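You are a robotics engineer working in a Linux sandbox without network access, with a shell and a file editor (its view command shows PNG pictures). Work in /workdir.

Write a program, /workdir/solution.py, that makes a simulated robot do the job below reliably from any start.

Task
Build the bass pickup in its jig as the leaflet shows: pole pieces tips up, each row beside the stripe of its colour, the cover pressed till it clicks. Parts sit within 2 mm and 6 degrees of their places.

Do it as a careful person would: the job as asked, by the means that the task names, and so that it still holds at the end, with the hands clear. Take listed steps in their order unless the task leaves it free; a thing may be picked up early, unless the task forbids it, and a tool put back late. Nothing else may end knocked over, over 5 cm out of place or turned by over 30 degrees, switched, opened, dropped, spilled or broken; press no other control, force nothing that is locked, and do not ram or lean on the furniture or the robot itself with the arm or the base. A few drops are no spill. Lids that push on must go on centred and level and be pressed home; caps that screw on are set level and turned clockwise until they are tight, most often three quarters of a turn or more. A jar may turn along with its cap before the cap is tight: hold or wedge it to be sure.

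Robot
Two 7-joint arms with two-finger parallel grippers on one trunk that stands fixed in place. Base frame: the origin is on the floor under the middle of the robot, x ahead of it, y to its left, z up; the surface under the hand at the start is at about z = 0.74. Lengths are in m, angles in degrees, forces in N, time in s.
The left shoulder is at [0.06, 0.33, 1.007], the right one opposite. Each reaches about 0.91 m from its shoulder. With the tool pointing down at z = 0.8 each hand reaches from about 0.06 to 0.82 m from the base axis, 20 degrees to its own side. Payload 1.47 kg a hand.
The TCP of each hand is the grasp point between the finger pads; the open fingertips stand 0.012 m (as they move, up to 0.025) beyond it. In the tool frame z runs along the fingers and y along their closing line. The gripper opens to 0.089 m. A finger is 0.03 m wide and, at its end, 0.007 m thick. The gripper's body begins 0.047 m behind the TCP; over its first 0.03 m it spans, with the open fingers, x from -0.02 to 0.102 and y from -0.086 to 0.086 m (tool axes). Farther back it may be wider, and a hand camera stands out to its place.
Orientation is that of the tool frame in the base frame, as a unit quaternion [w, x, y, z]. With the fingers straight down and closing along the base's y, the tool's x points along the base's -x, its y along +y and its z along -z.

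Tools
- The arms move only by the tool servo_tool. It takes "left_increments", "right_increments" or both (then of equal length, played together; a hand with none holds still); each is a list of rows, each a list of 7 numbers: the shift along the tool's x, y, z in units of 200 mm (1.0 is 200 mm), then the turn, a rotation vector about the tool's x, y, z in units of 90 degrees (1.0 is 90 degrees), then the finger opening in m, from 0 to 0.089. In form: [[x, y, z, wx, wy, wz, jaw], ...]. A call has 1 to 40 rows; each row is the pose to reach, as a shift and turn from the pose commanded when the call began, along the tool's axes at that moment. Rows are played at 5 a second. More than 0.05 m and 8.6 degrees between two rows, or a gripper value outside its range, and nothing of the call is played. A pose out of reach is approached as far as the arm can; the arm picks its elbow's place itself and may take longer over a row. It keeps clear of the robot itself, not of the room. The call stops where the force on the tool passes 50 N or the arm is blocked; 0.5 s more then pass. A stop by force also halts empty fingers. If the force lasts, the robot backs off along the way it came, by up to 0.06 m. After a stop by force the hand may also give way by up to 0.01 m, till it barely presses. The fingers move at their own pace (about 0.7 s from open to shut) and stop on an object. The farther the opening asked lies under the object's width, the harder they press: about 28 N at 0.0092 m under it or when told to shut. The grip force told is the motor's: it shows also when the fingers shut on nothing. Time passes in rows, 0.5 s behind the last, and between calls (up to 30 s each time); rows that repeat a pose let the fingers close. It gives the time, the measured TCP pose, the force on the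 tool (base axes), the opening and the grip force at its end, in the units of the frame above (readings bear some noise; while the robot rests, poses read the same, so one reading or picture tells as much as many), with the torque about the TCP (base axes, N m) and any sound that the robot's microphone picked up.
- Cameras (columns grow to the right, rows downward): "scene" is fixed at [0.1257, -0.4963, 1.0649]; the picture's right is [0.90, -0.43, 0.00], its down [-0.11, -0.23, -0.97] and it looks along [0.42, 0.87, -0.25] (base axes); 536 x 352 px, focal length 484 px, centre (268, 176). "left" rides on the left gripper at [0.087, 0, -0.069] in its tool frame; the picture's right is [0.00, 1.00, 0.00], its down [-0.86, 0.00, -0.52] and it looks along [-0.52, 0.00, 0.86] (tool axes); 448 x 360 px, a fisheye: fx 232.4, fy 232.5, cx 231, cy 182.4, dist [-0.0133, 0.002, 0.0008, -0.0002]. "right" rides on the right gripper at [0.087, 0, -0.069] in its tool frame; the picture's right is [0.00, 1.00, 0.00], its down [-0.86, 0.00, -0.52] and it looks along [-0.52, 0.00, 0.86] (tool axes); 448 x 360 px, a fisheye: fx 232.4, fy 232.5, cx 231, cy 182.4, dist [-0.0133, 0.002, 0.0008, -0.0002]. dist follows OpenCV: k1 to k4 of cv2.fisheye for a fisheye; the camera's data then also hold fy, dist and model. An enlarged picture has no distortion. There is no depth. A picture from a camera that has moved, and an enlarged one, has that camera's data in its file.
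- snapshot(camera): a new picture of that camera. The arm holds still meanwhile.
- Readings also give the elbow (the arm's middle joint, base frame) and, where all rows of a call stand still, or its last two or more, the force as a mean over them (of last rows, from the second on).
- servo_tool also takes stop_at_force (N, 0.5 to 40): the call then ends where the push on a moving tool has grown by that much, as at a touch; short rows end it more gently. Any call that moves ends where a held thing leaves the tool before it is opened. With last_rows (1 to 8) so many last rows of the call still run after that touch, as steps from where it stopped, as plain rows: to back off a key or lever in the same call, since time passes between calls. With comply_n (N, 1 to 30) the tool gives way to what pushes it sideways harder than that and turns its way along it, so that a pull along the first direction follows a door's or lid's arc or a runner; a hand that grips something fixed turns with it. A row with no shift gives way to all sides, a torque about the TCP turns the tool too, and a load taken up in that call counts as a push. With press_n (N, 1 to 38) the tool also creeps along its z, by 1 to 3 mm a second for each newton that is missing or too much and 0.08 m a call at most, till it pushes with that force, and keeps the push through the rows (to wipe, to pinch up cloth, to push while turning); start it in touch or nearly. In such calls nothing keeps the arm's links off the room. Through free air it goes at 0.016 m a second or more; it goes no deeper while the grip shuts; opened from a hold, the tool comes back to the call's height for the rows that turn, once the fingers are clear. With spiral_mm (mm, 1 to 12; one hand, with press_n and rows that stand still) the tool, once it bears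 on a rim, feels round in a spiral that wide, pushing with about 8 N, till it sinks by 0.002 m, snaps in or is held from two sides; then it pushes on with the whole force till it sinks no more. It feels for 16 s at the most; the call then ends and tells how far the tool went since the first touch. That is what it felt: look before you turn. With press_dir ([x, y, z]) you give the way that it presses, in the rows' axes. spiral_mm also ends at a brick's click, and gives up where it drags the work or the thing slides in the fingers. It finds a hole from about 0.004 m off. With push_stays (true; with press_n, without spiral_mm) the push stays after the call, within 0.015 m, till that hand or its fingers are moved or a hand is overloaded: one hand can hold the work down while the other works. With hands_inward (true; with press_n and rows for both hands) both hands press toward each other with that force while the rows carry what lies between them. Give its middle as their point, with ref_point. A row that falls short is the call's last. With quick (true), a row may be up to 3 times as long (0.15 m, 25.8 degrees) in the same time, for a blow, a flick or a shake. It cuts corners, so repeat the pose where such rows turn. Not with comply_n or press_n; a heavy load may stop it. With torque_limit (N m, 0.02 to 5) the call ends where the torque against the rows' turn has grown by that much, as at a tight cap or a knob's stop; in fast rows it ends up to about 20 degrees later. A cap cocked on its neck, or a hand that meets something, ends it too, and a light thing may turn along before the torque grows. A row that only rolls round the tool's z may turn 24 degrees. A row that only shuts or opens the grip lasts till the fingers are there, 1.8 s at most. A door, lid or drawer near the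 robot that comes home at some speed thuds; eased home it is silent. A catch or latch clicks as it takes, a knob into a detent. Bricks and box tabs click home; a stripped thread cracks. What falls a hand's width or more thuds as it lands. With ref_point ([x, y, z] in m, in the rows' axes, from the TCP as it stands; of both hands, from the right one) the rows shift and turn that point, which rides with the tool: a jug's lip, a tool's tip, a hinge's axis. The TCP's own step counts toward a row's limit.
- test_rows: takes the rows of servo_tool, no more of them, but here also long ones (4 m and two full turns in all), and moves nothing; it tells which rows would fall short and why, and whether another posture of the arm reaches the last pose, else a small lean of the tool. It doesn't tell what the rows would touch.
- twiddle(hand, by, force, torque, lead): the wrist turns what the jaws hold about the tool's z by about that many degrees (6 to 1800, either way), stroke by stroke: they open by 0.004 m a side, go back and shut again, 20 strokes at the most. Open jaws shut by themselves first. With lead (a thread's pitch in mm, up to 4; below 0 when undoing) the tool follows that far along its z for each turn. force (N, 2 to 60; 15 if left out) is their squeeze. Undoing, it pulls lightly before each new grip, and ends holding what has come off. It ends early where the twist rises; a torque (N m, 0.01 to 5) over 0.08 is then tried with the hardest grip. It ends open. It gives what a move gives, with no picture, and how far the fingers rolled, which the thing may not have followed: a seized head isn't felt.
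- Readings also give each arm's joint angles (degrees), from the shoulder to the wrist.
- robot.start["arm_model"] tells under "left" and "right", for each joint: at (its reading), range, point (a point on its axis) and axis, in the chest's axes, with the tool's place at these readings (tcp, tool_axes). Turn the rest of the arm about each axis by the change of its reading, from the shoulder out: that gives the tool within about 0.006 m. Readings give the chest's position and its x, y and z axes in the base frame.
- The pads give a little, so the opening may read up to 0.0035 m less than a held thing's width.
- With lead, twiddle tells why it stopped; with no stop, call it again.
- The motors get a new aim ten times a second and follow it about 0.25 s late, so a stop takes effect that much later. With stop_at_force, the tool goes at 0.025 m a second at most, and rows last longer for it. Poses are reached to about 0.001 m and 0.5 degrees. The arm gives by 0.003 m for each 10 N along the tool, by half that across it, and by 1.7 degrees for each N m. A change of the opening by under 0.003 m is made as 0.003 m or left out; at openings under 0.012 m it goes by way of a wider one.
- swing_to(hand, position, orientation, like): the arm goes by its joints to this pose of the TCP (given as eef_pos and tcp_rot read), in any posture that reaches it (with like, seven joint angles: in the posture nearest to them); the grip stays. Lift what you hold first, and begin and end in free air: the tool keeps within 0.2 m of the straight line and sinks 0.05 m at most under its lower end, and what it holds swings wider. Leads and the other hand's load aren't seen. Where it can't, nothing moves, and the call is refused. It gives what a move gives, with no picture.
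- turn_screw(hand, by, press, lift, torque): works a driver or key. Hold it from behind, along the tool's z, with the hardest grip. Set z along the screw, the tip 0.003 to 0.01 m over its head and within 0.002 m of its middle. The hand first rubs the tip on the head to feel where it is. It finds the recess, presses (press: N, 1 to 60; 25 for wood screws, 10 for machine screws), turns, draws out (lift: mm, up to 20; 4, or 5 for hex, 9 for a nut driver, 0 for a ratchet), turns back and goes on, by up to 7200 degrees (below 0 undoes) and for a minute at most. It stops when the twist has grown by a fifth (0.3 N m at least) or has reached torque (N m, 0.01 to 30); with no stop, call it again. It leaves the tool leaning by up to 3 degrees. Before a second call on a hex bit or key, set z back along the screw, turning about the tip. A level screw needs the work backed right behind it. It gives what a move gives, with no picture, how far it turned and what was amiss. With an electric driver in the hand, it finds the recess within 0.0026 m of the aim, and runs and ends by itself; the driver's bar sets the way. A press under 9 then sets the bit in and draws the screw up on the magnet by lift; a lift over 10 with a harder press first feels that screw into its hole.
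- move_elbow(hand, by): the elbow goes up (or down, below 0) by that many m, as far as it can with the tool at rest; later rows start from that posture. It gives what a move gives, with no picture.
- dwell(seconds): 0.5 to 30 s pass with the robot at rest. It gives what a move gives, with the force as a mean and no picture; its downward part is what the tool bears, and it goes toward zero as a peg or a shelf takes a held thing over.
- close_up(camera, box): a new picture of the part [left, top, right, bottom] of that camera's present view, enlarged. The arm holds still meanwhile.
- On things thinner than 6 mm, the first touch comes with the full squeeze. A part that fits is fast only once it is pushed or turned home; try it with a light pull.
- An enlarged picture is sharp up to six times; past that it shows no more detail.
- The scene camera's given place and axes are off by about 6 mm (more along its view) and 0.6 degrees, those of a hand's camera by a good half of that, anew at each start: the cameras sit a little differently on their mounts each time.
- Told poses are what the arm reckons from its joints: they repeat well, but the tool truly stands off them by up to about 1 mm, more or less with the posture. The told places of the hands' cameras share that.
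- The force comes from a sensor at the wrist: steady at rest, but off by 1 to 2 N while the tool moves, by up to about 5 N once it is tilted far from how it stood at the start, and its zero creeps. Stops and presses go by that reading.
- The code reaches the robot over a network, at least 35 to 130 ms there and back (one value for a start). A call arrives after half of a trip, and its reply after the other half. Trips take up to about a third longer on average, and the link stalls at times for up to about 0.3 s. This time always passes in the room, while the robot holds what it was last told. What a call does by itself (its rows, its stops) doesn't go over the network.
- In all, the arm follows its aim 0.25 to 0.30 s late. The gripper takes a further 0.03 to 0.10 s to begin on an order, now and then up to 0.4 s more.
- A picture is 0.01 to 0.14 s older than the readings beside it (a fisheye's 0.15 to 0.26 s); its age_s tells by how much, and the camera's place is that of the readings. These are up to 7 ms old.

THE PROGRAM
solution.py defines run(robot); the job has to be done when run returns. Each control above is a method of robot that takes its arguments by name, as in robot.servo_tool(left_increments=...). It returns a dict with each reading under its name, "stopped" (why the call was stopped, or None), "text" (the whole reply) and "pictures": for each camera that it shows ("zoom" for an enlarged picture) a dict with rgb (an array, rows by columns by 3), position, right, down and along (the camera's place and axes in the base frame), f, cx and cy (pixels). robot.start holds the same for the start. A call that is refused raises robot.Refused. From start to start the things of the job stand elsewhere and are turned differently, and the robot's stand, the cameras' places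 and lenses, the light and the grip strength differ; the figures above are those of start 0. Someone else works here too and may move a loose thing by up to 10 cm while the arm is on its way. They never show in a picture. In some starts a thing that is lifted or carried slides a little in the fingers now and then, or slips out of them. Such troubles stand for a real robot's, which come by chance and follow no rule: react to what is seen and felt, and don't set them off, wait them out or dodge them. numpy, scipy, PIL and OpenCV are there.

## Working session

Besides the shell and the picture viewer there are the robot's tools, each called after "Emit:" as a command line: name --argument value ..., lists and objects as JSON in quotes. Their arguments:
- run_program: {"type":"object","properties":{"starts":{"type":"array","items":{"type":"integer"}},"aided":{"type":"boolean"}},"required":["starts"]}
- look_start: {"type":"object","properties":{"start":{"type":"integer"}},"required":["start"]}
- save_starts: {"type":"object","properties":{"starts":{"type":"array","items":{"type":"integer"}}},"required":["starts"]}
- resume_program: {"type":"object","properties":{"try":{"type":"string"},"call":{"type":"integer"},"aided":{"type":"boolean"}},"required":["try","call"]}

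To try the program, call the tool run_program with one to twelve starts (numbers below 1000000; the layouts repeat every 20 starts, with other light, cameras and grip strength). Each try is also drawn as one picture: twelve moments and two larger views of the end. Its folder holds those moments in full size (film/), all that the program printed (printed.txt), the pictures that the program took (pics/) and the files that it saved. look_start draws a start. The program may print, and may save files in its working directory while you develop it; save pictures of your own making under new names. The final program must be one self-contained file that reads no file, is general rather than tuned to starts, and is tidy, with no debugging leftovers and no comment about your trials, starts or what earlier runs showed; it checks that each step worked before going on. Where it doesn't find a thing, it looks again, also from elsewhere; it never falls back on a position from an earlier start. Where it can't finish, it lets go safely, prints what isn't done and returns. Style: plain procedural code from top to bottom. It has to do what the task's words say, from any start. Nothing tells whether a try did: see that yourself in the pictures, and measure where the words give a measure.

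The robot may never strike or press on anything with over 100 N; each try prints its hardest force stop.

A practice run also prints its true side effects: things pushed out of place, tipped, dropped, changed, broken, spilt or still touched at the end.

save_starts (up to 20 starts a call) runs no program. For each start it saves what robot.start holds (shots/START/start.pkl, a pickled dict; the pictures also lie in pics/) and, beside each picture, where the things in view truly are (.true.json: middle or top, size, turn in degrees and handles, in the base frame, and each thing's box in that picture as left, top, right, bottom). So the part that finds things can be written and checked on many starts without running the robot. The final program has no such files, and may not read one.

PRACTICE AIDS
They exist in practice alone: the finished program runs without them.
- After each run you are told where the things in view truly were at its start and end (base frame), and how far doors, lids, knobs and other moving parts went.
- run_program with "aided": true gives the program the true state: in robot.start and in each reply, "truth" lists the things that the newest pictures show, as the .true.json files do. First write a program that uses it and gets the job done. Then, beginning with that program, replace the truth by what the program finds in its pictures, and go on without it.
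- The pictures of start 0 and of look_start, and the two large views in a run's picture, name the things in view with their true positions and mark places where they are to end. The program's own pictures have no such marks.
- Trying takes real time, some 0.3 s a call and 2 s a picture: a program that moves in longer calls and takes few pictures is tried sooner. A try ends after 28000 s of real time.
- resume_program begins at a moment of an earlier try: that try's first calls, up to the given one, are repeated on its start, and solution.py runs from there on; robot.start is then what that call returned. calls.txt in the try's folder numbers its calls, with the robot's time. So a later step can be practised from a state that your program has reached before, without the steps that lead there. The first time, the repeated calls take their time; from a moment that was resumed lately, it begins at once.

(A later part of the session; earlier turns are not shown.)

View /workdir/tmp/m.png

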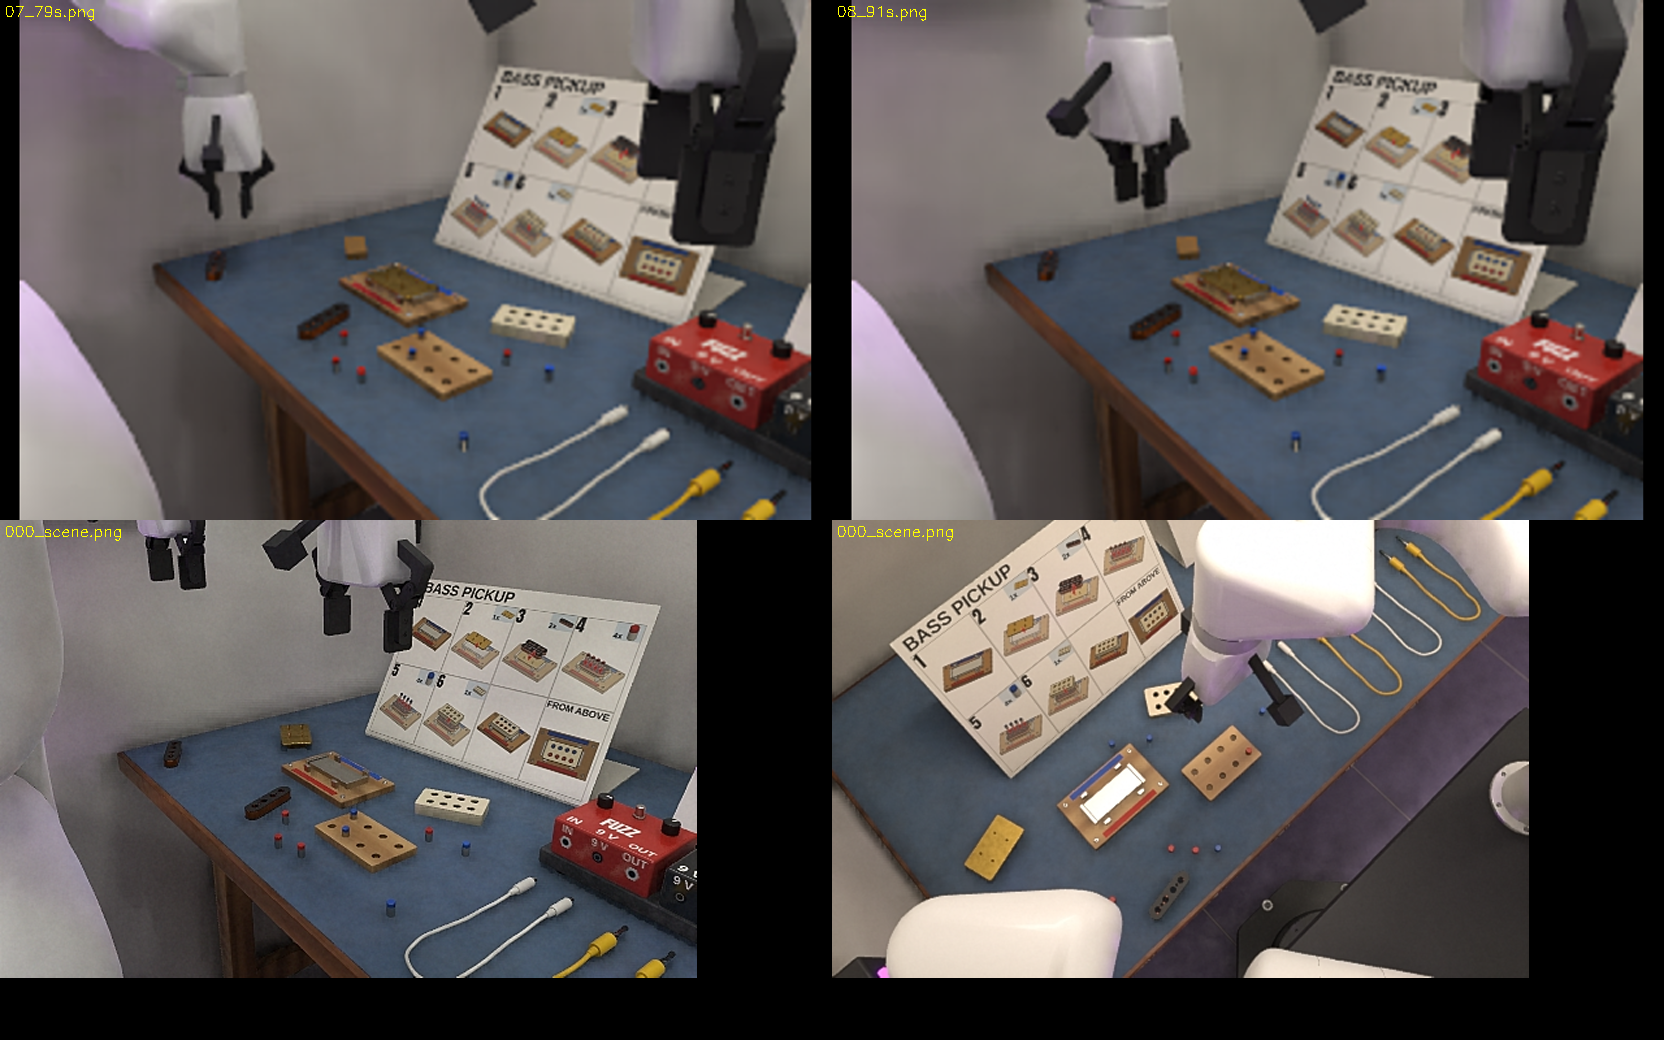

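```bash
cd /workdir && wc -l src/*.py && cat src/p1.py
```

```text
   49 src/dbg.py
  602 src/p1.py
  215 src/p2.py
  275 src/p3.py
   11 src/t1.py
   29 src/t2.py
   24 src/t3.py
 1205 total
"""Build the bass pickup in its jig: base plate, two coils, red poles, blue poles, cover.

Lengths are in metres and angles in degrees. A stance of a hand is
(x, y, z, yaw, pitch); a frame is a 4 x 4 matrix; a part's frame lies in the
middle of its top face, with x along its length.
"""
from itertools import product

import cv2
import numpy as np
from scipy.ndimage import gaussian_filter1d, map_coordinates
from scipy.optimize import least_squares
from scipy.spatial.transform import Rotation

# Sizes of the parts: length, width, height.
SIZE = {
    "plate": (0.094, 0.052, 0.003),
    "coil": (0.088, 0.0226, 0.014),
    "red": (0.0095, 0.0095, 0.0175),
    "blue": (0.0095, 0.0095, 0.0175),
    "cover": (0.093, 0.0515, 0.016),
}
POLES = ("red", "blue")
HOLES = (-0.0285, -0.0095, 0.0095, 0.0285)  # along a coil
ROW = {"red": -0.0118, "blue": 0.0118}  # across the jig
CAP = 0.005  # the coloured end of a pole
BOARD = 0.0124  # the jig's stripes above the table
BED = 0.007  # the jig's bed above its stripes
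CORK = 0.012  # the block under the base plate
SOCKET = 0.0055  # the floor of the magnet block's holes above the table
GRIP = {"plate": 0.006, "coil": 0.0045, "red": 0.007, "blue": 0.007, "cover": 0.009}  # fingertips under the top
LEAFLET = (0.27, 22.0)  # its height, and how far it leans back

HAND = "left"  # the jig stands on this side
MAP_LOW, MAP_SHAPE, CELL = np.array([0.1, -0.5]), (430, 630), 0.002
TABLE_BLUE = np.array([80.0, 96.0, 117.0])
TINT = {"red": np.array([1.0, -1.0, 0.0]), "blue": np.array([-0.5, -0.5, 1.0])}

state = {}


class Failed(Exception):
    """A step could not be done."""


# ---------------------------------------------------------------- geometry

def frame(position=(0, 0, 0), yaw=0.0, pitch=0.0):
    f = np.eye(4)
    f[:3, :3] = Rotation.from_euler("ZY", [yaw, pitch], degrees=True).as_matrix()
    f[:3, 3] = position
    return f


def nudge(step):
    """The frame of a shift (m) and a turn (rotation vector, rad)."""
    f = frame(step[:3])
    f[:3, :3] = Rotation.from_rotvec(step[3:6]).as_matrix()
    return f


def apply(f, points):
    return np.asarray(points) @ f[:3, :3].T + f[:3, 3]


def between(a, b):
    """Frame b as seen from frame a."""
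    return np.linalg.inv(a) @ b


def heading(f):
    return float(np.degrees(np.arctan2(f[1, 0], f[0, 0])))


def wrap(angle, period=360.0):
    return (angle + period / 2) % period - period / 2


def tool_frame(stance):
    return frame(stance[:3], stance[3]) @ frame(pitch=180 + stance[4])


def fingertip(opening):
    """How far the fingertips stand beyond the TCP: the fingers swing on links."""
    return np.sqrt(0.055 ** 2 - (opening / 2 - 0.00895) ** 2) - 0.03


def gripper_boxes(opening):
    """The hand as boxes (low corner, high corner) in the tool frame; the camera's box is the last."""
    pad, tip, boxes = opening / 2, fingertip(opening), []
    for half, outer, back, front in ((0.016, pad + 0.0073, -0.03, tip), (0.009, pad + 0.015, -0.03, tip - 0.007),
                                     (0.015, pad + 0.024, -0.08, tip - 0.036),
                                     (0.015, 0.058 + 0.35 * opening, -0.09, -0.04)):
        boxes += [((-half, pad, back), (half, outer, front)), ((-half, -outer, back), (half, -pad, front))]
    return np.array(boxes + [((-0.027, -0.052, -0.12), (0.027, 0.052, -0.046)),
                             ((-0.046, -0.054, -0.3), (0.046, 0.054, -0.12)),
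                             ((-0.056, -0.025, -0.125), (-0.027, 0.025, -0.084)),
                             ((0.06, -0.016, -0.13), (0.113, 0.016, -0.066))])


def grid(half_length, half_width, spacing):
    """Points that fill a rectangle."""
    u, v = np.meshgrid(*(np.linspace(-h, h, int(2 * h / spacing) + 2) for h in (half_length, half_width)))
    return np.stack([u.ravel(), v.ravel(), np.zeros(u.size)], axis=1)


def box_corners(low, high):
    return np.array([[x, y, z] for x in (low[0], high[0]) for y in (low[1], high[1])
                     for z in (low[2], high[2])])


# ------------------------------------------------------------------ motion

def reading(name):
    return state["reply"][f"{HAND}_{name}"]


def tool():
    """The measured frame of the TCP."""
    w, x, y, z = reading("tcp_rot")
    f = frame(reading("eef_pos"))
    f[:3, :3] = Rotation.from_quat([x, y, z, w]).as_matrix()
    return f


def stance_of(f, near_yaw):
    yaw = np.degrees(np.arctan2(-f[0, 1], f[1, 1]))
    ahead = frame(yaw=yaw)[:3, 0]
    pitch = np.degrees(np.arctan2(-f[:3, 2] @ ahead, -f[2, 2]))
    return np.array([*f[:3, 3], near_yaw + wrap(yaw - near_yaw), pitch])


def bearing(point):
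    d = np.asarray(point[:2]) - state["shoulder"][:2]
    return float(np.degrees(np.arctan2(d[1], d[0])))


def wrist_yaw(point, yaw):
    """That winding of a yaw which lies in the wrist's range at the point."""
    middle = bearing(point) + 180
    return middle + wrap(yaw - middle)


def in_reach(stance):
    """Whether the wrist's middle is near enough to the shoulder, and its roll clear of the stop."""
    axis = tool_frame(stance)[:3, 2]
    d = stance[:3] - 0.247 * axis - state["shoulder"]
    span = np.hypot(d @ axis, np.linalg.norm(d - (d @ axis) * axis) - 0.076)
    return 0.17 < span < 0.625 and 20 < stance[3] - bearing(stance) < 345


def set_up(robot):
    state.clear()
    state.update(robot=robot, reply=robot.start, table=0.74, jaw=0.089, held=None, correction=np.eye(4),
                 things=[], built={}, leaflet=None, room=np.zeros((0, 3)),
                 map={name: np.zeros(MAP_SHAPE, bool) for name in ("table", "wood", "white")})
    chest = frame(robot.start["chest position"])
    chest[:3, :3] = np.array(robot.start["chest axes"]).T
    state["shoulder"] = apply(chest, robot.start["arm_model"][HAND]["point"][0])
    state["lens"] = robot.start["pictures"][HAND]
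    state["mount"] = between(tool(), told_camera(state["lens"]))
    state.update(command=tool(), stance=stance_of(tool(), 180), samples=np.ones(3))


def play(stances, **options):
    """One servo call through the stances. Returns whether it was stopped.

    Each move settles a little off at random, so the commanded pose is tracked
    as a running mean instead of being read from the last reply.
    """
    start, goal = state["command"], tool_frame(stances[-1])
    rows = []
    for stance in stances:
        step = between(start, tool_frame(stance))
        turn = Rotation.from_matrix(step[:3, :3]).as_rotvec(degrees=True)
        rows.append([float(v) for v in (*step[:3, 3] / 0.2, *turn / 90, state["jaw"])])
    reply = state["reply"] = state["robot"].servo_tool(**{f"{HAND}_increments": rows}, **options)
    now, state["stance"] = tool(), np.array(stances[-1], float)
    if "press_n" in options or ("stop_at_force" in options and reply["stopped"]):
        goal[2, 3] = state["stance"][2] = now[2, 3]
        state["samples"][2] = 1
    miss = now[:3, 3] - goal[:3, 3]
    twist = Rotation.from_matrix(now[:3, :3] @ goal[:3, :3].T).as_rotvec()
    if np.linalg.norm(miss) > 0.003 or np.linalg.norm(twist) > 0.03 or "spiral_mm" in options:
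        goal = now
        state.update(stance=stance_of(now, stances[-1][3]), samples=np.ones(3))
    elif not options and np.linalg.norm(goal[:3, 3] - start[:3, 3]) > 0.003:
        state["samples"] = np.minimum(state["samples"] + 1, 8)
        goal[:3, 3] += miss / state["samples"]
        goal[:3, :3] = Rotation.from_rotvec(twist / state["samples"][0]).as_matrix() @ goal[:3, :3]
    state["command"] = goal
    return bool(reply["stopped"])


def move(*stops, pace=0.035, settle=2, **options):
    """Go through the stops in straight lines. Returns whether the hand arrived."""
    stances, last = [], state["stance"]
    for stop in stops:
        d = np.asarray(stop, float) - last
        count = int(np.ceil(max(np.linalg.norm(d[:3]) / pace, np.hypot(d[3], d[4]) / 7.5, 1e-6)))
        stances += [last + d * k / count for k in range(1, count + 1)]
        last = stances[-1]
    while stances:
        batch, stances = stances[:18], stances[18:]
        if play(batch + batch[-1:] * (0 if stances else settle), **options):
            return False
    return bool(np.linalg.norm(tool()[:3, 3] - last[:3]) < 0.003)


def at_height(stance, z):
    return np.array([stance[0], stance[1], z, stance[3], stance[4]])


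def raised(stance, by):
    return at_height(stance, stance[2] + by)


def set_jaw(opening):
    state["jaw"] = float(np.clip(opening, 0, 0.089))
    play([state["stance"]] * 3)
    return reading("opening")


def feel_down(z, force=4.0):
    """Sink to height z. Returns whether something was touched on the way."""
    return not move(at_height(state["stance"], z), pace=0.004, settle=1, stop_at_force=force)


def press(top, opening=0.0, force=3.0, give=0.004):
    """Bring the fingertips down on a level top. Returns how far above it they stopped."""
    state["jaw"] = opening
    level = top[2, 3] + fingertip(opening)
    stance = np.array([*top[:2, 3], level, 90 + wrap(heading(top) - 90, 180), 0])
    above = raised(stance, give + 0.006)
    move(at_height(state["stance"], max(above[2], state["stance"][2])), above, settle=3)
    feel_down(level - give - force * 0.0003, force)
    height = tool()[2, 3] - level
    move(above, settle=0)
    return float(height)


def swing(stance):
    """Go by the joints, with the elbow high and, on the wall's side, leaning away. Returns whether it went."""
    turn = bearing(stance)
    ahead = 160 * (np.linalg.norm(stance[:2] - state["shoulder"][:2]) - 0.39) - 90 * (stance[2] - 0.82)
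    swivel = np.clip(1.5 * (turn + 10), 0, 35) * np.clip(ahead / 15, 0, 1)
    like = [swivel - turn, ahead, -swivel, 130 - ahead, 0, 50, stance[3] - turn - 180]
    goal = tool_frame(stance)
    x, y, z, w = (float(v) for v in Rotation.from_matrix(goal[:3, :3]).as_quat())
    try:
        state["reply"] = state["robot"].swing_to(hand=HAND, position=[float(v) for v in stance[:3]],
                                                 orientation=[w, x, y, z], like=[float(v) for v in like])
    except state["robot"].Refused:
        return False
    arrived = not state["reply"]["stopped"] and np.linalg.norm(tool()[:3, 3] - stance[:3]) < 0.003
    if arrived:
        state.update(command=goal, stance=np.array(stance, float), samples=np.full(3, 3.0))
    else:
        state.update(command=tool(), stance=stance_of(tool(), stance[3]), samples=np.ones(3))
    return bool(arrived)


def travel(stance):
    """Rise clear of the table's things and swing to the stance, if need be by a way round."""
    if state["stance"][2] < state["table"] + 0.085:
        move(at_height(state["stance"], state["table"] + 0.09), settle=0)
    if swing(stance):
        return True
    middle = np.array([0.42, 0.12, state["table"] + 0.2, stance[3] - bearing(stance) - 30, 0])
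    return swing(middle) and swing(stance)


# ---------------------------------------------------------------- pictures

def told_camera(picture):
    f = frame(picture["position"])
    axes = np.stack([picture["right"], picture["down"], picture["along"]], axis=1)
    f[:3, :3] = Rotation.from_matrix(axes).as_matrix()
    return f


def as_view(picture):
    """A picture with its corrected camera frame and with the table's colour made standard."""
    rgb = picture["rgb"].astype(np.float32)
    r, g, b = rgb[::3, ::3].reshape(-1, 3).T
    bluish = (g > 1.06 * r) & (g < 1.45 * r) & (b > 1.05 * g) & (b < 1.4 * g) & (g > 25)
    if bluish.mean() > 0.1:
        state["gain"] = TABLE_BLUE / np.median(np.stack([r, g, b], 1)[bluish], axis=0)
    told = told_camera(picture)
    return dict(picture, rgb=rgb * np.float32(state.get("gain", 1)), told=told, camera=told @ state["correction"],
                tool=tool(), opening=reading("opening"), held=state["held"])


def project(view, points):
    """Columns and rows of base-frame points; whole numbers are the pixels' middles."""
    x, y, z = ((points - view["camera"][:3, 3]) @ view["camera"][:3, :3]).T
    if view.get("model") == "fisheye":
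        r = np.maximum(np.hypot(x, y), 1e-9)
        angle = np.arctan2(r, z)
        scale = angle * (1 + sum(k * angle ** (2 * i + 2) for i, k in enumerate(view["dist"]))) / r
    else:
        scale = 1 / np.maximum(z, 1e-3)
    return np.stack([view["cx"] + view["f"] * x * scale,
                     view["cy"] + view.get("fy", view["f"]) * y * scale], axis=-1) - 0.5


def look(f, half_length, half_width):
    """An enlarged picture of the hand's camera that takes in a rectangle around the frame."""
    rows, columns = state["lens"]["rgb"].shape[:2]
    camera = tool() @ state["mount"] @ state["correction"]
    pixels = project(dict(state["lens"], camera=camera), apply(f, grid(half_length, half_width, half_width)))
    low = np.clip(np.floor(pixels.min(0)), 0, [columns - 30, rows - 30])
    high = np.clip(np.ceil(pixels.max(0)) + 1, low + 30, [columns, rows])
    reply = state["robot"].close_up(camera=HAND, box=[int(v) for v in (*low, *high)])
    return as_view(reply["pictures"]["zoom"])


def crosses(eye, points, low, high):
    """Which sight lines from the eye to the points pass through the box."""
    d = points - eye
    d = np.where(abs(d) < 1e-9, 1e-9, d)
    a, b = (np.array(low) - eye) / d, (np.array(high) - eye) / d
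    enter, leave = np.minimum(a, b).max(-1), np.maximum(a, b).min(-1)
    return (enter < leave) & (enter < 1) & (leave > 0)


def in_sight(view, points, margin=0.002, behind_held=True):
    """Which points are in the picture and not hidden by the gripper, what it holds or the leaflet."""
    pixels = project(view, points)
    seen = (pixels > 2).all(-1) & (pixels < np.array(view["rgb"].shape[1::-1]) - 3).all(-1)
    to_tool = np.linalg.inv(view["tool"])
    eye, local = apply(to_tool, view["camera"][:3, 3]), apply(to_tool, points)
    for low, high in gripper_boxes(view["opening"])[:-1]:
        seen &= ~crosses(eye, local, low - margin, high + margin)
    if state["leaflet"]:
        face, half = state["leaflet"]
        to_face = np.linalg.inv(face)
        seen &= ~crosses(apply(to_face, view["camera"][:3, 3]), apply(to_face, points), -half, half)
    if view["held"] and behind_held:
        kind, grip = view["held"]
        to_part = np.linalg.inv(grip)
        half = np.array(SIZE[kind]) * (0.5, 0.5, 1) + margin
        seen &= ~crosses(apply(to_part, eye), apply(to_part, local), -half, half * (1, 1, 0) + margin)
    return seen


def plan_view(view, low, high, z, cell):
    """The picture laid out on the level z: points, colours and what is in sight; index [x, y]."""
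    x, y = np.meshgrid(np.arange(low[0], high[0], cell), np.arange(low[1], high[1], cell), indexing="ij")
    points = np.stack([x, y, np.full_like(x, z)], axis=-1)
    pixels = project(view, points.reshape(-1, 3)).reshape(*x.shape, 2).astype(np.float32)
    rgb = cv2.remap(cv2.GaussianBlur(view["rgb"], (0, 0), 0.7), pixels[..., 0], pixels[..., 1], cv2.INTER_LINEAR)
    coarse = points[1::3, 1::3]
    seen = in_sight(view, coarse.reshape(-1, 3), 0.004).reshape(coarse.shape[:2]).astype(np.uint8)
    seen = cv2.erode(cv2.resize(seen, x.shape[::-1], interpolation=cv2.INTER_NEAREST), np.ones((3, 3)))
    return points, rgb, seen > 0


def colours(rgb):
    """Masks of the materials, by hue and lightness as against the table."""
    r, g, b = np.moveaxis(np.log((np.maximum(rgb, 0) + 4) / (TABLE_BLUE + 4)), -1, 0)
    warm, cool = r - g, b - g
    red = (warm > 0.75) & (cool > -0.42) & (r > 0.1)
    brass = (cool + 0.66 + 0.8 * np.maximum(warm - 0.36, 0) < 0) & (warm > 0.2) & (g > -0.45)
    grey = (warm > 0.02) & (warm < 0.34) & (cool > -0.5) & (cool < -0.04)
    return {
        "table": (abs(warm) < 0.11) & (abs(cool) < 0.1) & (g > -0.8) & (g < 0.5),
        "wood": (warm > 0.34) & (cool < -0.35) & (g > -0.1) & ~brass & ~red,
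        "white": grey & (g > 0.4),
        "steel": grey & (g > 0.1),
        "red": red,
        "blue": (cool > 0.2) & (cool - warm > 0.38),
        "plate": brass,
        "cover": grey & (g > 0.45),
        "coil": (g < 0.12) & (warm - cool > 0.17) & (r < 0.45) & ~red,
    }


def blobs(mask, points, cell):
    """The patches of a mask, each as its mask, middle, length, width and heading."""
    count, labels, stats, _ = cv2.connectedComponentsWithStats(mask.astype(np.uint8))
    for label in range(1, count):
        if stats[label, cv2.CC_STAT_AREA] * cell ** 2 < 2e-5:
            continue
        patch = labels == label
        middle, (length, width), angle = cv2.minAreaRect((points[patch][:, :2] * 1000).astype(np.float32))
        if length < width:
            length, width, angle = width, length, angle + 90
        yield patch, np.array(middle) / 1000, length / 1000 + cell, width / 1000 + cell, angle


# ------------------------------------------------------------ edge fitting

def ring(half_length, half_width, radius, spacing, middle=(0, 0), top=0.0, skirt=0.0, inward=False):
    """Rows of point, normal and skirt along a rounded rectangle.

    Where the side faces the camera, the edge that shows lies lower by the skirt.
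    """
    a, b, rows = half_length - radius, half_width - radius, []
    for quarter, (sx, sy) in enumerate(((1, 1), (-1, 1), (-1, -1), (1, -1))):
        count = int(np.ceil(radius * np.pi / 2 / spacing))
        for angle in (quarter + (np.arange(count) + 0.5) / max(count, 1)) * np.pi / 2:
            c, s = np.cos(angle), np.sin(angle)
            rows.append((sx * a + radius * c, sy * b + radius * s, c, s))
    for side in (-1, 1):
        rows += [(u, side * half_width, 0, side) for u in np.linspace(-a, a, int(2 * a / spacing) + 2)[1:-1]]
        rows += [(side * half_length, v, side, 0) for v in np.linspace(-b, b, int(2 * b / spacing) + 2)[1:-1]]
    sign = -1 if inward else 1
    return np.array([(u + middle[0], v + middle[1], top, sign * c, sign * s, 0, skirt) for u, v, c, s in rows])


def hole(u, v, radius):
    return ring(radius, radius, radius, 0.0014, (u, v), inward=True)


def outlines(kind):
    """The edges of a part in its frame, with the tint (if any) that marks their inner side."""
    if kind == "jig":
        return [(ring(0.055, 0.005, 0, 0.002, (0, side * 0.042)), TINT[colour])
                for colour, side in (("red", -1), ("blue", 1))]
    a, b, height = SIZE[kind][0] / 2, SIZE[kind][1] / 2, SIZE[kind][2]
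    if kind in POLES:
        return [(ring(a, a, a, 0.0005, top=-0.0007, skirt=CAP - 0.0007), TINT[kind])]
    if kind == "plate":
        return [(ring(a, b, 0.0045, 0.0015, top=-0.0003, skirt=height - 0.0006), np.array([0.0, 1.0, -1.0]))]
    if kind == "coil":
        rings = [ring(a, b, b, 0.002)] + [hole(u, 0, 0.0052) for u in HOLES]
        return [(np.vstack(rings + [hole(u, 0, 0.0024) for u in (-0.019, 0.019)]), None)]
    rings = [ring(a, b, 0.0045, 0.003, top=-0.0003, skirt=height - 0.0003)]
    return [(np.vstack(rings + [hole(u, v, 0.0054) for u in HOLES for v in ROW.values()]), None)]


def edge_points(view, rows, f, is_held):
    """The visible ones of the edge rows: part-frame points, pixels, pixel normals, pixels a metre."""
    local, normals = rows[:, :3].copy(), rows[:, 3:6] @ f[:3, :3].T
    facing = ((view["camera"][:3, 3] - apply(f, local)) * normals).sum(1) > 0
    local[:, 2] -= rows[:, 6] * facing
    points = apply(f, local)
    pixels = project(view, points)
    tangent = project(view, points + 1e-4 * np.cross(normals, f[:3, 2])) - pixels
    across = tangent[:, ::-1] * (1, -1) / np.linalg.norm(tangent, axis=1, keepdims=True)
    scale = ((project(view, points + 1e-4 * normals) - pixels) * across).sum(1) / 1e-4
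    across *= np.sign(scale)[:, None]
    seen = in_sight(view, points, 0.0003 if is_held else 0.002, not is_held)
    return local[seen], pixels[seen], across[seen], abs(scale[seen])


def find_edges(view, kind, f, span, is_held=False):
    """Look up to span to both sides of each model edge for the edge in the picture."""
    found, sought = [], 0
    for rows, tint in outlines(kind):
        local, pixels, across, scale = edge_points(view, rows, f, is_held)
        if len(local) == 0:
            continue
        sought += len(local)
        half = max(span * np.median(scale), 1.5)
        steps = np.arange(-half - 3, half + 3, 0.33)
        along = across[:, ::-1] * (1, -1)
        profile = 0
        for shift in (-1.5, 0, 1.5):
            at = pixels[:, None] + steps[None, :, None] * across[:, None] + shift * along[:, None]
            profile += np.stack([map_coordinates(view["rgb"][..., k], [at[..., 1], at[..., 0]], order=1,
                                                 mode="nearest") for k in range(3)], axis=-1) / 3
        slope = gaussian_filter1d(profile, 3, axis=1, order=1, mode="nearest") / 0.33
        strength = np.linalg.norm(slope, axis=-1) if tint is None else -slope @ tint
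        peak = (strength[:, 1:-1] >= strength[:, :-2]) & (strength[:, 1:-1] > strength[:, 2:])
        merit = strength[:, 1:-1] * peak * (abs(steps[1:-1]) <= half) * (1 - 0.5 * (steps[1:-1] / half) ** 2)
        best, index = merit.argmax(1) + 1, np.arange(len(local))
        before, at_peak, after = (strength[index, best + k] for k in (-1, 0, 1))
        offset = steps[best] + 0.165 * (before - after) / np.minimum(before - 2 * at_peak + after, -1e-6)
        good = merit.max(1) > 1.5
        found.append(np.hstack([local, pixels + offset[:, None] * across, across, scale[:, None]])[good])
    return (np.vstack(found) if found else np.zeros((0, 8))), sought


def misfit(view, edges, f):
    """How far the model's edges lie outside those found, in metres."""
    return ((project(view, apply(f, edges[:, :3])) - edges[:, 3:5]) * edges[:, 5:7]).sum(1) / edges[:, 7]


def coarse_fit(view, kind, f, shift, turn, is_held=False):
    """Try shifts and turns of the part, on the table or between the pads, and keep the strongest edges."""
    axes = (0, 2, 4) if is_held else (0, 1, 5)
    steps = [np.linspace(-shift, shift, 17)] * 2 + [np.radians(np.linspace(-turn, turn, 9 if turn else 1))]
    steps = np.stack(np.meshgrid(*steps, indexing="ij"), axis=-1).reshape(-1, 3)
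    score = np.zeros(len(steps))
    for rows, tint in outlines(kind):
        local, pixels, across, scale = edge_points(view, rows, f, is_held)
        if len(local) == 0:
            continue
        image = cv2.GaussianBlur(view["rgb"], (0, 0), max(0.8, np.median(scale) * shift / 12))
        slope_y, slope_x = np.gradient(image, axis=(0, 1))
        rates = np.stack([project(view, apply(f @ nudge(1e-4 * np.eye(6)[k]), local)) - pixels
                          for k in axes]) / 1e-4
        at = np.rint(pixels + np.tensordot(steps, rates, 1)).astype(int)
        u, v = at[..., 0].clip(0, image.shape[1] - 1), at[..., 1].clip(0, image.shape[0] - 1)
        slope = slope_x[v, u] * across[:, :1] + slope_y[v, u] * across[:, 1:]
        strength = np.linalg.norm(slope, axis=-1) if tint is None else np.maximum(-slope @ tint, 0)
        score += np.sqrt(strength).sum(1)
    return f @ nudge(steps[score.argmax()] @ np.eye(6)[list(axes)])


def fit(views, kind, f, rise=1e-5, lean=0.01, is_held=False, spans=(0.0012, 0.0006, 0.0004)):
    """Fit a part's frame to its edges; rise and lean tell how unsure its height and level are.

    Returns the frame and the share of the visible edges that were found in place.
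    """
    doubt = np.array([0.005, 0.005, rise, *np.radians([lean, lean, 0.01 if kind in POLES else 5]), 0.00015])
    step, share = np.zeros(7), 0.0
    for span in spans:
        found = [find_edges(view, kind, f @ nudge(step), span, is_held) for view in views]
        if sum(len(edges) for edges, _ in found) < 15:
            return f, 0.0

        def misfits(s):
            return np.concatenate([misfit(view, edges, f @ nudge(s)) + s[6] for view, (edges, _) in zip(views, found)])

        for _ in range(5):
            errors = misfits(step)
            rates = np.stack([misfits(step + 1e-5 * unit) - errors for unit in np.eye(7)], axis=1) / 1e-5
            weights = 1 / (1 + (errors / (span / 3)) ** 2) ** 2 / 0.0003 ** 2
            step -= np.linalg.solve(rates.T @ (rates * weights[:, None]) + np.diag(doubt ** -2),
                                    rates.T @ (errors * weights) + step / doubt ** 2)
        share = (abs(misfits(step)) < 0.0003).sum() / sum(sought for _, sought in found)
    return f @ nudge(step), float(share)


# ------------------------------------------------------ the jig and the cameras

def spot_jig(view):
    """A red and a blue stripe side by side: the jig's frame has the blue one at +y."""
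    z, cell = state["table"] + BOARD, 0.0015
    points, rgb, seen = plan_view(view, (0.1, -0.5), (0.95, 0.8), z, cell)
    masks = colours(rgb)
    stripes = {colour: [blob[1:] for blob in blobs(masks[colour] & seen, points, cell)
                        if 0.095 < blob[2] < 0.125 and blob[3] < 0.02] for colour in POLES}
    for red, _, _, red_angle in stripes["red"]:
        for blue, _, _, blue_angle in stripes["blue"]:
            across = np.degrees(np.arctan2(*(blue - red)[::-1]))
            if abs(np.linalg.norm(blue - red) - 0.084) < 0.007 and abs(wrap(red_angle - blue_angle, 180)) < 6 \
                    and abs(wrap(across - 90 - red_angle, 180)) < 10:
                return frame([*(red + blue) / 2, z], across - 90 + wrap(red_angle - across + 90, 180))
    return None


def stance_facing(point, yaw, height, back, pitch=0.0):
    """A stance with the TCP that high over the point and that far from it, away from the camera."""
    position = np.asarray(point) + apply(frame(yaw=yaw), [back, 0, height])
    return np.array([*position, wrist_yaw(position, yaw), pitch])


def park_other_hand():
    """The right hand is not needed; it waits out of the way."""
    try:
        state["reply"] = state["robot"].swing_to(
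            hand="right", position=[0.36, -0.36, state["table"] + 0.32], orientation=[0, 0.383, 0.924, 0],
            like=[0, -35, 0, 130, 0, 80, -140])
    except state["robot"].Refused:
        raise Failed("the right arm could not be moved out of the way")


def find_jig():
    for x, y in ((0.52, 0.22), (0.6, 0.15), (0.42, 0.15), (0.6, 0.33), (0.42, 0.33), (0.52, -0.05)):
        if travel(stance_facing((x - 0.04, y, state["table"]), 90, 0.27, -0.03)):
            jig = spot_jig(look(frame([x, y, state["table"]]), 0.19, 0.17))
            if jig is not None:
                return jig
    raise Failed("the jig was not found")


def calibrate(jig):
    """Find how the camera sits on its mount, and the jig's frame, from views of the stripes."""
    guesses = []
    for yaw, height, back, aside in ((270, 0.1, 0.04, 0), (180, 0.12, 0.05, 0), (90, 0.13, 0.02, -0.07),
                                     (90, 0.13, 0.07, 0), (90, 0.11, 0, 0.04), (90, 0.06, 0.03, 0)):
        if not travel(stance_facing(jig[:3, 3] + (aside, 0, 0), yaw, height, back)):
            continue
        view = look(jig, 0.072, 0.062)
        guess, share = fit([view], "jig", coarse_fit(view, "jig", jig, 0.016, 4), rise=0.01, lean=1,
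                           spans=(0.007, 0.005, 0.003, 0.0015, 0.0006))
        if share > 0.8:
            guesses.append((view, find_edges(view, "jig", guess, 0.0006)[0], 1 if yaw == 90 else 0.25))
    if len(guesses) < 4:
        raise Failed("the jig's stripes could not be measured")

    def placed(s):
        return jig @ nudge([*s[6:9], 0, 0, s[9]])

    def misfits(s, level):
        errors = [weight * (misfit(dict(view, camera=view["told"] @ nudge(s)), edges, placed(s)) + s[10])
                  for view, edges, weight in guesses]
        felt = [] if level is None else np.full(200, placed(s)[2, 3] - level)
        return np.concatenate(errors + [s[:3] * 0.15, s[3:6] * 0.06, felt]) * 1000

    s = least_squares(misfits, np.zeros(11), x_scale=0.001, args=(None,)).x
    level = placed(s)[2, 3] + press(placed(s) @ frame([0, 0, BED]), give=0.012)
    dbg('calib z', placed(s)[2, 3] * 1000, 'felt', level * 1000)
    s = least_squares(misfits, s, x_scale=0.001, args=(level,)).x
    if np.median(abs(misfits(s, level))) > 0.4:
        raise Failed("the views of the jig do not agree")
    state.update(correction=nudge(s), jig=placed(s), table=level - BOARD)
    dbg('jig', state['jig'][:3, 3] * 1000, round(heading(state['jig']), 2), 'corr', s[:3] * 1000, np.degrees(s[3:6]), 'med', np.median(abs(misfits(s, level))).round(3), len(guesses))
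```

```bash
cd /workdir && cat src/p2.py
```

```text
# ------------------------------------------------------ what is on the table

def map_points(mask, z):
    cells = np.argwhere(mask)
    return np.column_stack([MAP_LOW + CELL * cells, np.full(len(cells), z)])


def chart(view, middle, half):
    """Enter in the map where the view shows bare table, wood and white paper."""
    first, last = (np.clip(((middle[:2] + h - MAP_LOW) / CELL).astype(int), 0, MAP_SHAPE) for h in (-half, half))
    for name, height in (("table", 0), ("white", 0), ("wood", BOARD)):
        _, rgb, seen = plan_view(view, MAP_LOW + first * CELL, MAP_LOW + (last - 0.5) * CELL,
                                 state["table"] + height, CELL)
        state["map"][name][first[0]:last[0], first[1]:last[1]][seen] = colours(rgb)[name][seen]


def tidied(mask, operation, size):
    return cv2.morphologyEx(mask.astype(np.uint8), operation, np.ones((size, size))) > 0


def chart_room():
    """The tall things, from the map: the wall along the table's left edge, and the leaning leaflet."""
    bare = tidied(state["map"]["table"], cv2.MORPH_OPEN, 5)
    edge = int(np.percentile([np.flatnonzero(row)[-1] for row in bare if row.any()], 75))
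    wall = frame([state["jig"][0, 3], MAP_LOW[1] + CELL * (edge + 2), state["table"] + 0.17], 90, 90)
    state["room"] = apply(wall, grid(0.17, 0.4, 0.007))
    white = tidied(state["map"]["white"][:, :edge - 5], cv2.MORPH_CLOSE, 5)
    _, labels, stats, _ = cv2.connectedComponentsWithStats(white.astype(np.uint8))
    areas = stats[1:, cv2.CC_STAT_AREA] * CELL ** 2
    if len(areas) == 0 or areas.max() < 0.015:
        return
    paper = labels == areas.argmax() + 1
    front = map_points(paper & (paper.cumsum(axis=0) == 1), state["table"])
    on_line, base = np.zeros(len(front), bool), None
    for yaw in range(-35, 36):
        depth = front @ frame(yaw=yaw)[:3, 0]
        votes = abs(depth[:, None] - depth) < 0.003
        if votes.sum(1).max() > on_line.sum():
            on_line = votes[votes.sum(1).argmax()]
            base = frame(front[on_line].mean(0), yaw)
    ends = np.sort(apply(np.linalg.inv(base), front[on_line])[:, 1])[[0, -1]]
    half = np.array([LEAFLET[0] / 2, (ends[1] - ends[0]) / 2 + 0.012, 0.004])
    face = base @ frame([-0.004, ends.mean(), 0], pitch=LEAFLET[1] - 90) @ frame([half[0], 0, 0])
    state["leaflet"] = face, half
    state["room"] = np.vstack([state["room"], apply(face, grid(half[0], half[1], 0.007))])


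def on_jig(point):
    return bool((abs(apply(np.linalg.inv(state["jig"]), point)[:2]) < (0.06, 0.05)).all())


def lies(f):
    return f[2, 2] < 0.7


def lying_frame(middle, yaw):
    """The frame of a pole that lies on the table with its coloured end toward the yaw."""
    return frame([*middle[:2], state["table"] + SIZE["red"][0] / 2], yaw, 90) @ frame([0, 0, SIZE["red"][2] / 2])


def fit_lying(view, kind, cap):
    """Lay a pole so that its end and its body cover the most of their colours. Returns frame and share."""
    radius, length = SIZE[kind][0] / 2, SIZE[kind][2]
    turn, depth = (a.ravel() for a in np.meshgrid(np.arange(0, 6.2, np.pi / 10), np.arange(0.0005, length, 0.001)))
    normals = np.column_stack([np.cos(turn), np.sin(turn), 0 * turn])
    skin, end = normals * radius - np.outer(depth, [0, 0, 1]), grid(0.0033, 0.0033, 0.0009)
    skin, normals = np.vstack([skin, end]), np.vstack([normals * 1.5, np.tile([0, 0, 1.1], (len(end), 1))])
    masks = colours(cv2.GaussianBlur(view["rgb"], (0, 0), 0.8))
    cap_seen, steel_seen = (cv2.GaussianBlur(masks[name].astype(np.float32), (0, 0), 1.5) for name in (kind, "steel"))

    def share(pose):
        f = lying_frame(pose[:2] - 0.006 * frame(yaw=pose[2])[:2, 0], pose[2])
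        to_eye = view["camera"][:3, 3] - f[:3, 3]
        weights = np.maximum(normals @ f[:3, :3].T @ to_eye, 0)
        at = project(view, apply(f, skin)).T[::-1]
        hits = np.where(skin[:, 2] > -CAP, *(map_coordinates(m, at, order=1) for m in (cap_seen, steel_seen)))
        return hits @ weights / weights.sum(), f

    eye = view["camera"][:3, 3]
    cap = eye + (cap - eye) * (eye[2] - state["table"] - 0.007) / (eye[2] - cap[2])
    pose = max((np.array([*cap[:2], yaw]) for yaw in range(0, 360, 10)), key=lambda p: share(p)[0])
    for step in (1, 1, 0.5, 0.5, 0.25):
        steps = [np.array(s) * step - (0.001 * step, 0.001 * step, 6 * step) for s in
                 np.array(list(np.ndindex(3, 3, 3))) * (0.001, 0.001, 6)]
        pose = max((pose + s for s in steps), key=lambda p: share(p)[0])
    return share(pose)[::-1]


def spot_poles(view, middle, half):
    found, cell = [], 0.0007
    points, rgb, seen = plan_view(view, middle[:2] - half, middle[:2] + half, state["table"] + 0.016, cell)
    masks, eye = colours(rgb), view["camera"][:3, 3]
    for kind in POLES:
        for patch, centre, length, width, _ in blobs(masks[kind] & seen, points, cell):
            cap = np.array([*centre, state["table"] + 0.016])
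            if length > 0.018 or width < 0.004 or on_jig(cap) or not seen[tidied(patch, cv2.MORPH_DILATE, 5)].all():
                continue
            distance = np.linalg.norm(points[..., :2] - centre, axis=-1)
            if (masks["table"] | masks["wood"])[(distance > 0.009) & (distance < 0.02)].mean() < 0.4:
                continue
            in_block = masks["wood"][(distance > 0.009) & (distance < 0.013)].mean() > 0.6
            top = state["table"] + SIZE[kind][2] + SOCKET * in_block
            f = frame(eye + (cap - eye) * (eye[2] - top) / (eye[2] - cap[2]))
            f, share = fit([view], kind, coarse_fit(view, kind, f, 0.004, 0), spans=(0.001, 0.0006))
            if share < 0.9:
                f, share = max((f, share), fit_lying(view, kind, cap), key=lambda result: result[1])
            if share > 0.4:
                found.append(dict(kind=kind, frame=f, share=share))
    return found


def spot_slabs(view, middle, half):
    found, cell = [], 0.0012
    for kind, stand in (("plate", CORK), ("coil", 0), ("cover", 0)):
        z = state["table"] + stand + SIZE[kind][2]
        points, rgb, seen = plan_view(view, middle[:2] - half, middle[:2] + half, z, cell)
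        mask = tidied(colours(rgb)[kind] & seen, cv2.MORPH_OPEN, 3)
        for _, centre, length, width, angle in blobs(mask, points, cell):
            if not (-0.012 < length - SIZE[kind][0] < 0.02 and -0.008 < width - SIZE[kind][1] < 0.018) \
                    or on_jig([*centre, z]):
                continue
            eye, results = view["camera"][:3, 3], []
            for top in {z, z - stand}:
                f = frame(eye + ((*centre, z) - eye) * (eye[2] - top) / (eye[2] - z), angle)
                results.append(fit([view], kind, coarse_fit(view, kind, f, 0.008, 6), rise=0.001,
                                   spans=(0.0015, 0.001, 0.0006)))
            f, share = max(results, key=lambda result: result[1])
            if share > 0.45:
                found.append(dict(kind=kind, frame=f, share=share))
    return found


def wholly_seen(view, thing, middle, half):
    length, width, height = SIZE[thing["kind"]]
    corners = apply(thing["frame"], box_corners((-length / 2, -width / 2, -height), (length / 2, width / 2, 0)))
    return bool((abs(corners - middle)[:, :2] < half - 0.004).all() and in_sight(view, corners, 0.006).all())


def take_stock(view, middle, half):
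    """Bring the list of loose parts up to date with what the view shows around the middle."""
    def same(a, b):
        gap = np.linalg.norm(a["frame"][:2, 3] - b["frame"][:2, 3])
        return a["kind"] == b["kind"] and gap < (0.012 if a["kind"] in POLES else 0.02)

    found = spot_slabs(view, middle, half) + spot_poles(view, middle, half)
    state["things"] = found + [thing for thing in state["things"] if not any(same(thing, new) for new in found)
                               and not wholly_seen(view, thing, middle, half)]
    return found


def survey(yaw=90):
    """Look over the whole table around the jig and list the loose parts."""
    x, y = state["jig"][:2, 3]
    tiles = []
    for aside in (0.27, 0.08, -0.11, -0.3):
        middle = np.array([x - 0.02, y + aside, state["table"]])
        if travel(viewpoint(middle - (0.02, max(aside - 0.17, 0), 0), yaw, 0.24, 0.01)):
            tiles += [(look(frame(middle + (dx, 0, 0)), 0.17, 0.17), middle + (dx, 0, 0)) for dx in (-0.11, 0.11)]
    for view, middle in tiles:
        chart(view, middle, 0.2)
    if state["leaflet"] is None and tiles:
        chart_room()
    state["things"] = []
    for view, middle in tiles:
        state["things"] += [thing for thing in spot_slabs(view, middle, 0.19) + spot_poles(view, middle, 0.19)]
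    things, state["things"] = sorted(state["things"], key=lambda thing: -thing["share"]), []
    for thing in things:
        if not any(np.linalg.norm(thing["frame"][:2, 3] - other["frame"][:2, 3]) < 0.014 for other in state["things"]):
            state["things"].append(thing)


# --------------------------------------------------------- keeping clear

def obstacles(point, but=None, radius=0.17):
    """Points on the tops of what stands near the point, and on the wall and the leaflet."""
    low = [map_points(tidied(state["map"]["wood"], cv2.MORPH_OPEN, 3), state["table"] + BOARD),
           apply(state["jig"] @ frame([0, 0, BED + 0.003 + 0.018 * bool(state["built"])]), grid(0.054, 0.032, 0.004))]
    for thing in state["things"]:
        if thing is not but:
            length, width, height = SIZE[thing["kind"]]
            for depth in (0, height / 2, height):
                low.append(apply(thing["frame"], grid(length / 2, width / 2, 0.004) - (0, 0, depth)))
    low = np.vstack(low)
    return np.vstack([points[np.linalg.norm(points[:, :2] - point[:2], axis=1) < reach]
                      for points, reach in ((low, radius - 0.08), (state["room"], radius))])


def clearance(stance, opening, points):
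    """The least gap between the hand and the points; below 0 where one lies inside it."""
    local, gap = apply(np.linalg.inv(tool_frame(stance)), points), 0.05
    for low, high in gripper_boxes(opening):
        outside = np.maximum(low - local, local - high)
        outside = outside[outside.max(axis=1, initial=-1) < gap]
        gap = (np.linalg.norm(np.maximum(outside, 0), axis=1) + np.minimum(outside.max(axis=1), 0)).min(initial=gap)
    return float(gap)


def free_stance(stance, gap=0.015):
    """The stance, drawn toward the middle of the work till it is in reach and clear of the tall things."""
    stance, middle = np.array(stance, float), state["jig"][:2, 3] - (0.1, 0.02)
    for _ in range(40):
        stance[3] = bearing(stance) + np.clip(stance[3] - bearing(stance), 21, 344)
        if in_reach(stance) and clearance(stance, state["jaw"], state["room"]) > gap:
            break
        stance[:2] += 0.006 * (middle - stance[:2]) / max(np.linalg.norm(middle - stance[:2]), 0.006)
    return stance


def viewpoint(point, yaw, height=0.085, back=0.035):
    """A free stance to look at the point from; where it has to stand back, it is higher, to see past the fingers."""
    stance = free_stance(stance_facing(point, yaw, height, back))
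    beyond = (point - stance[:3]) @ frame(yaw=stance[3])[:3, 0]
    return free_stance(raised(stance, max(beyond + 0.01, 0)))
```

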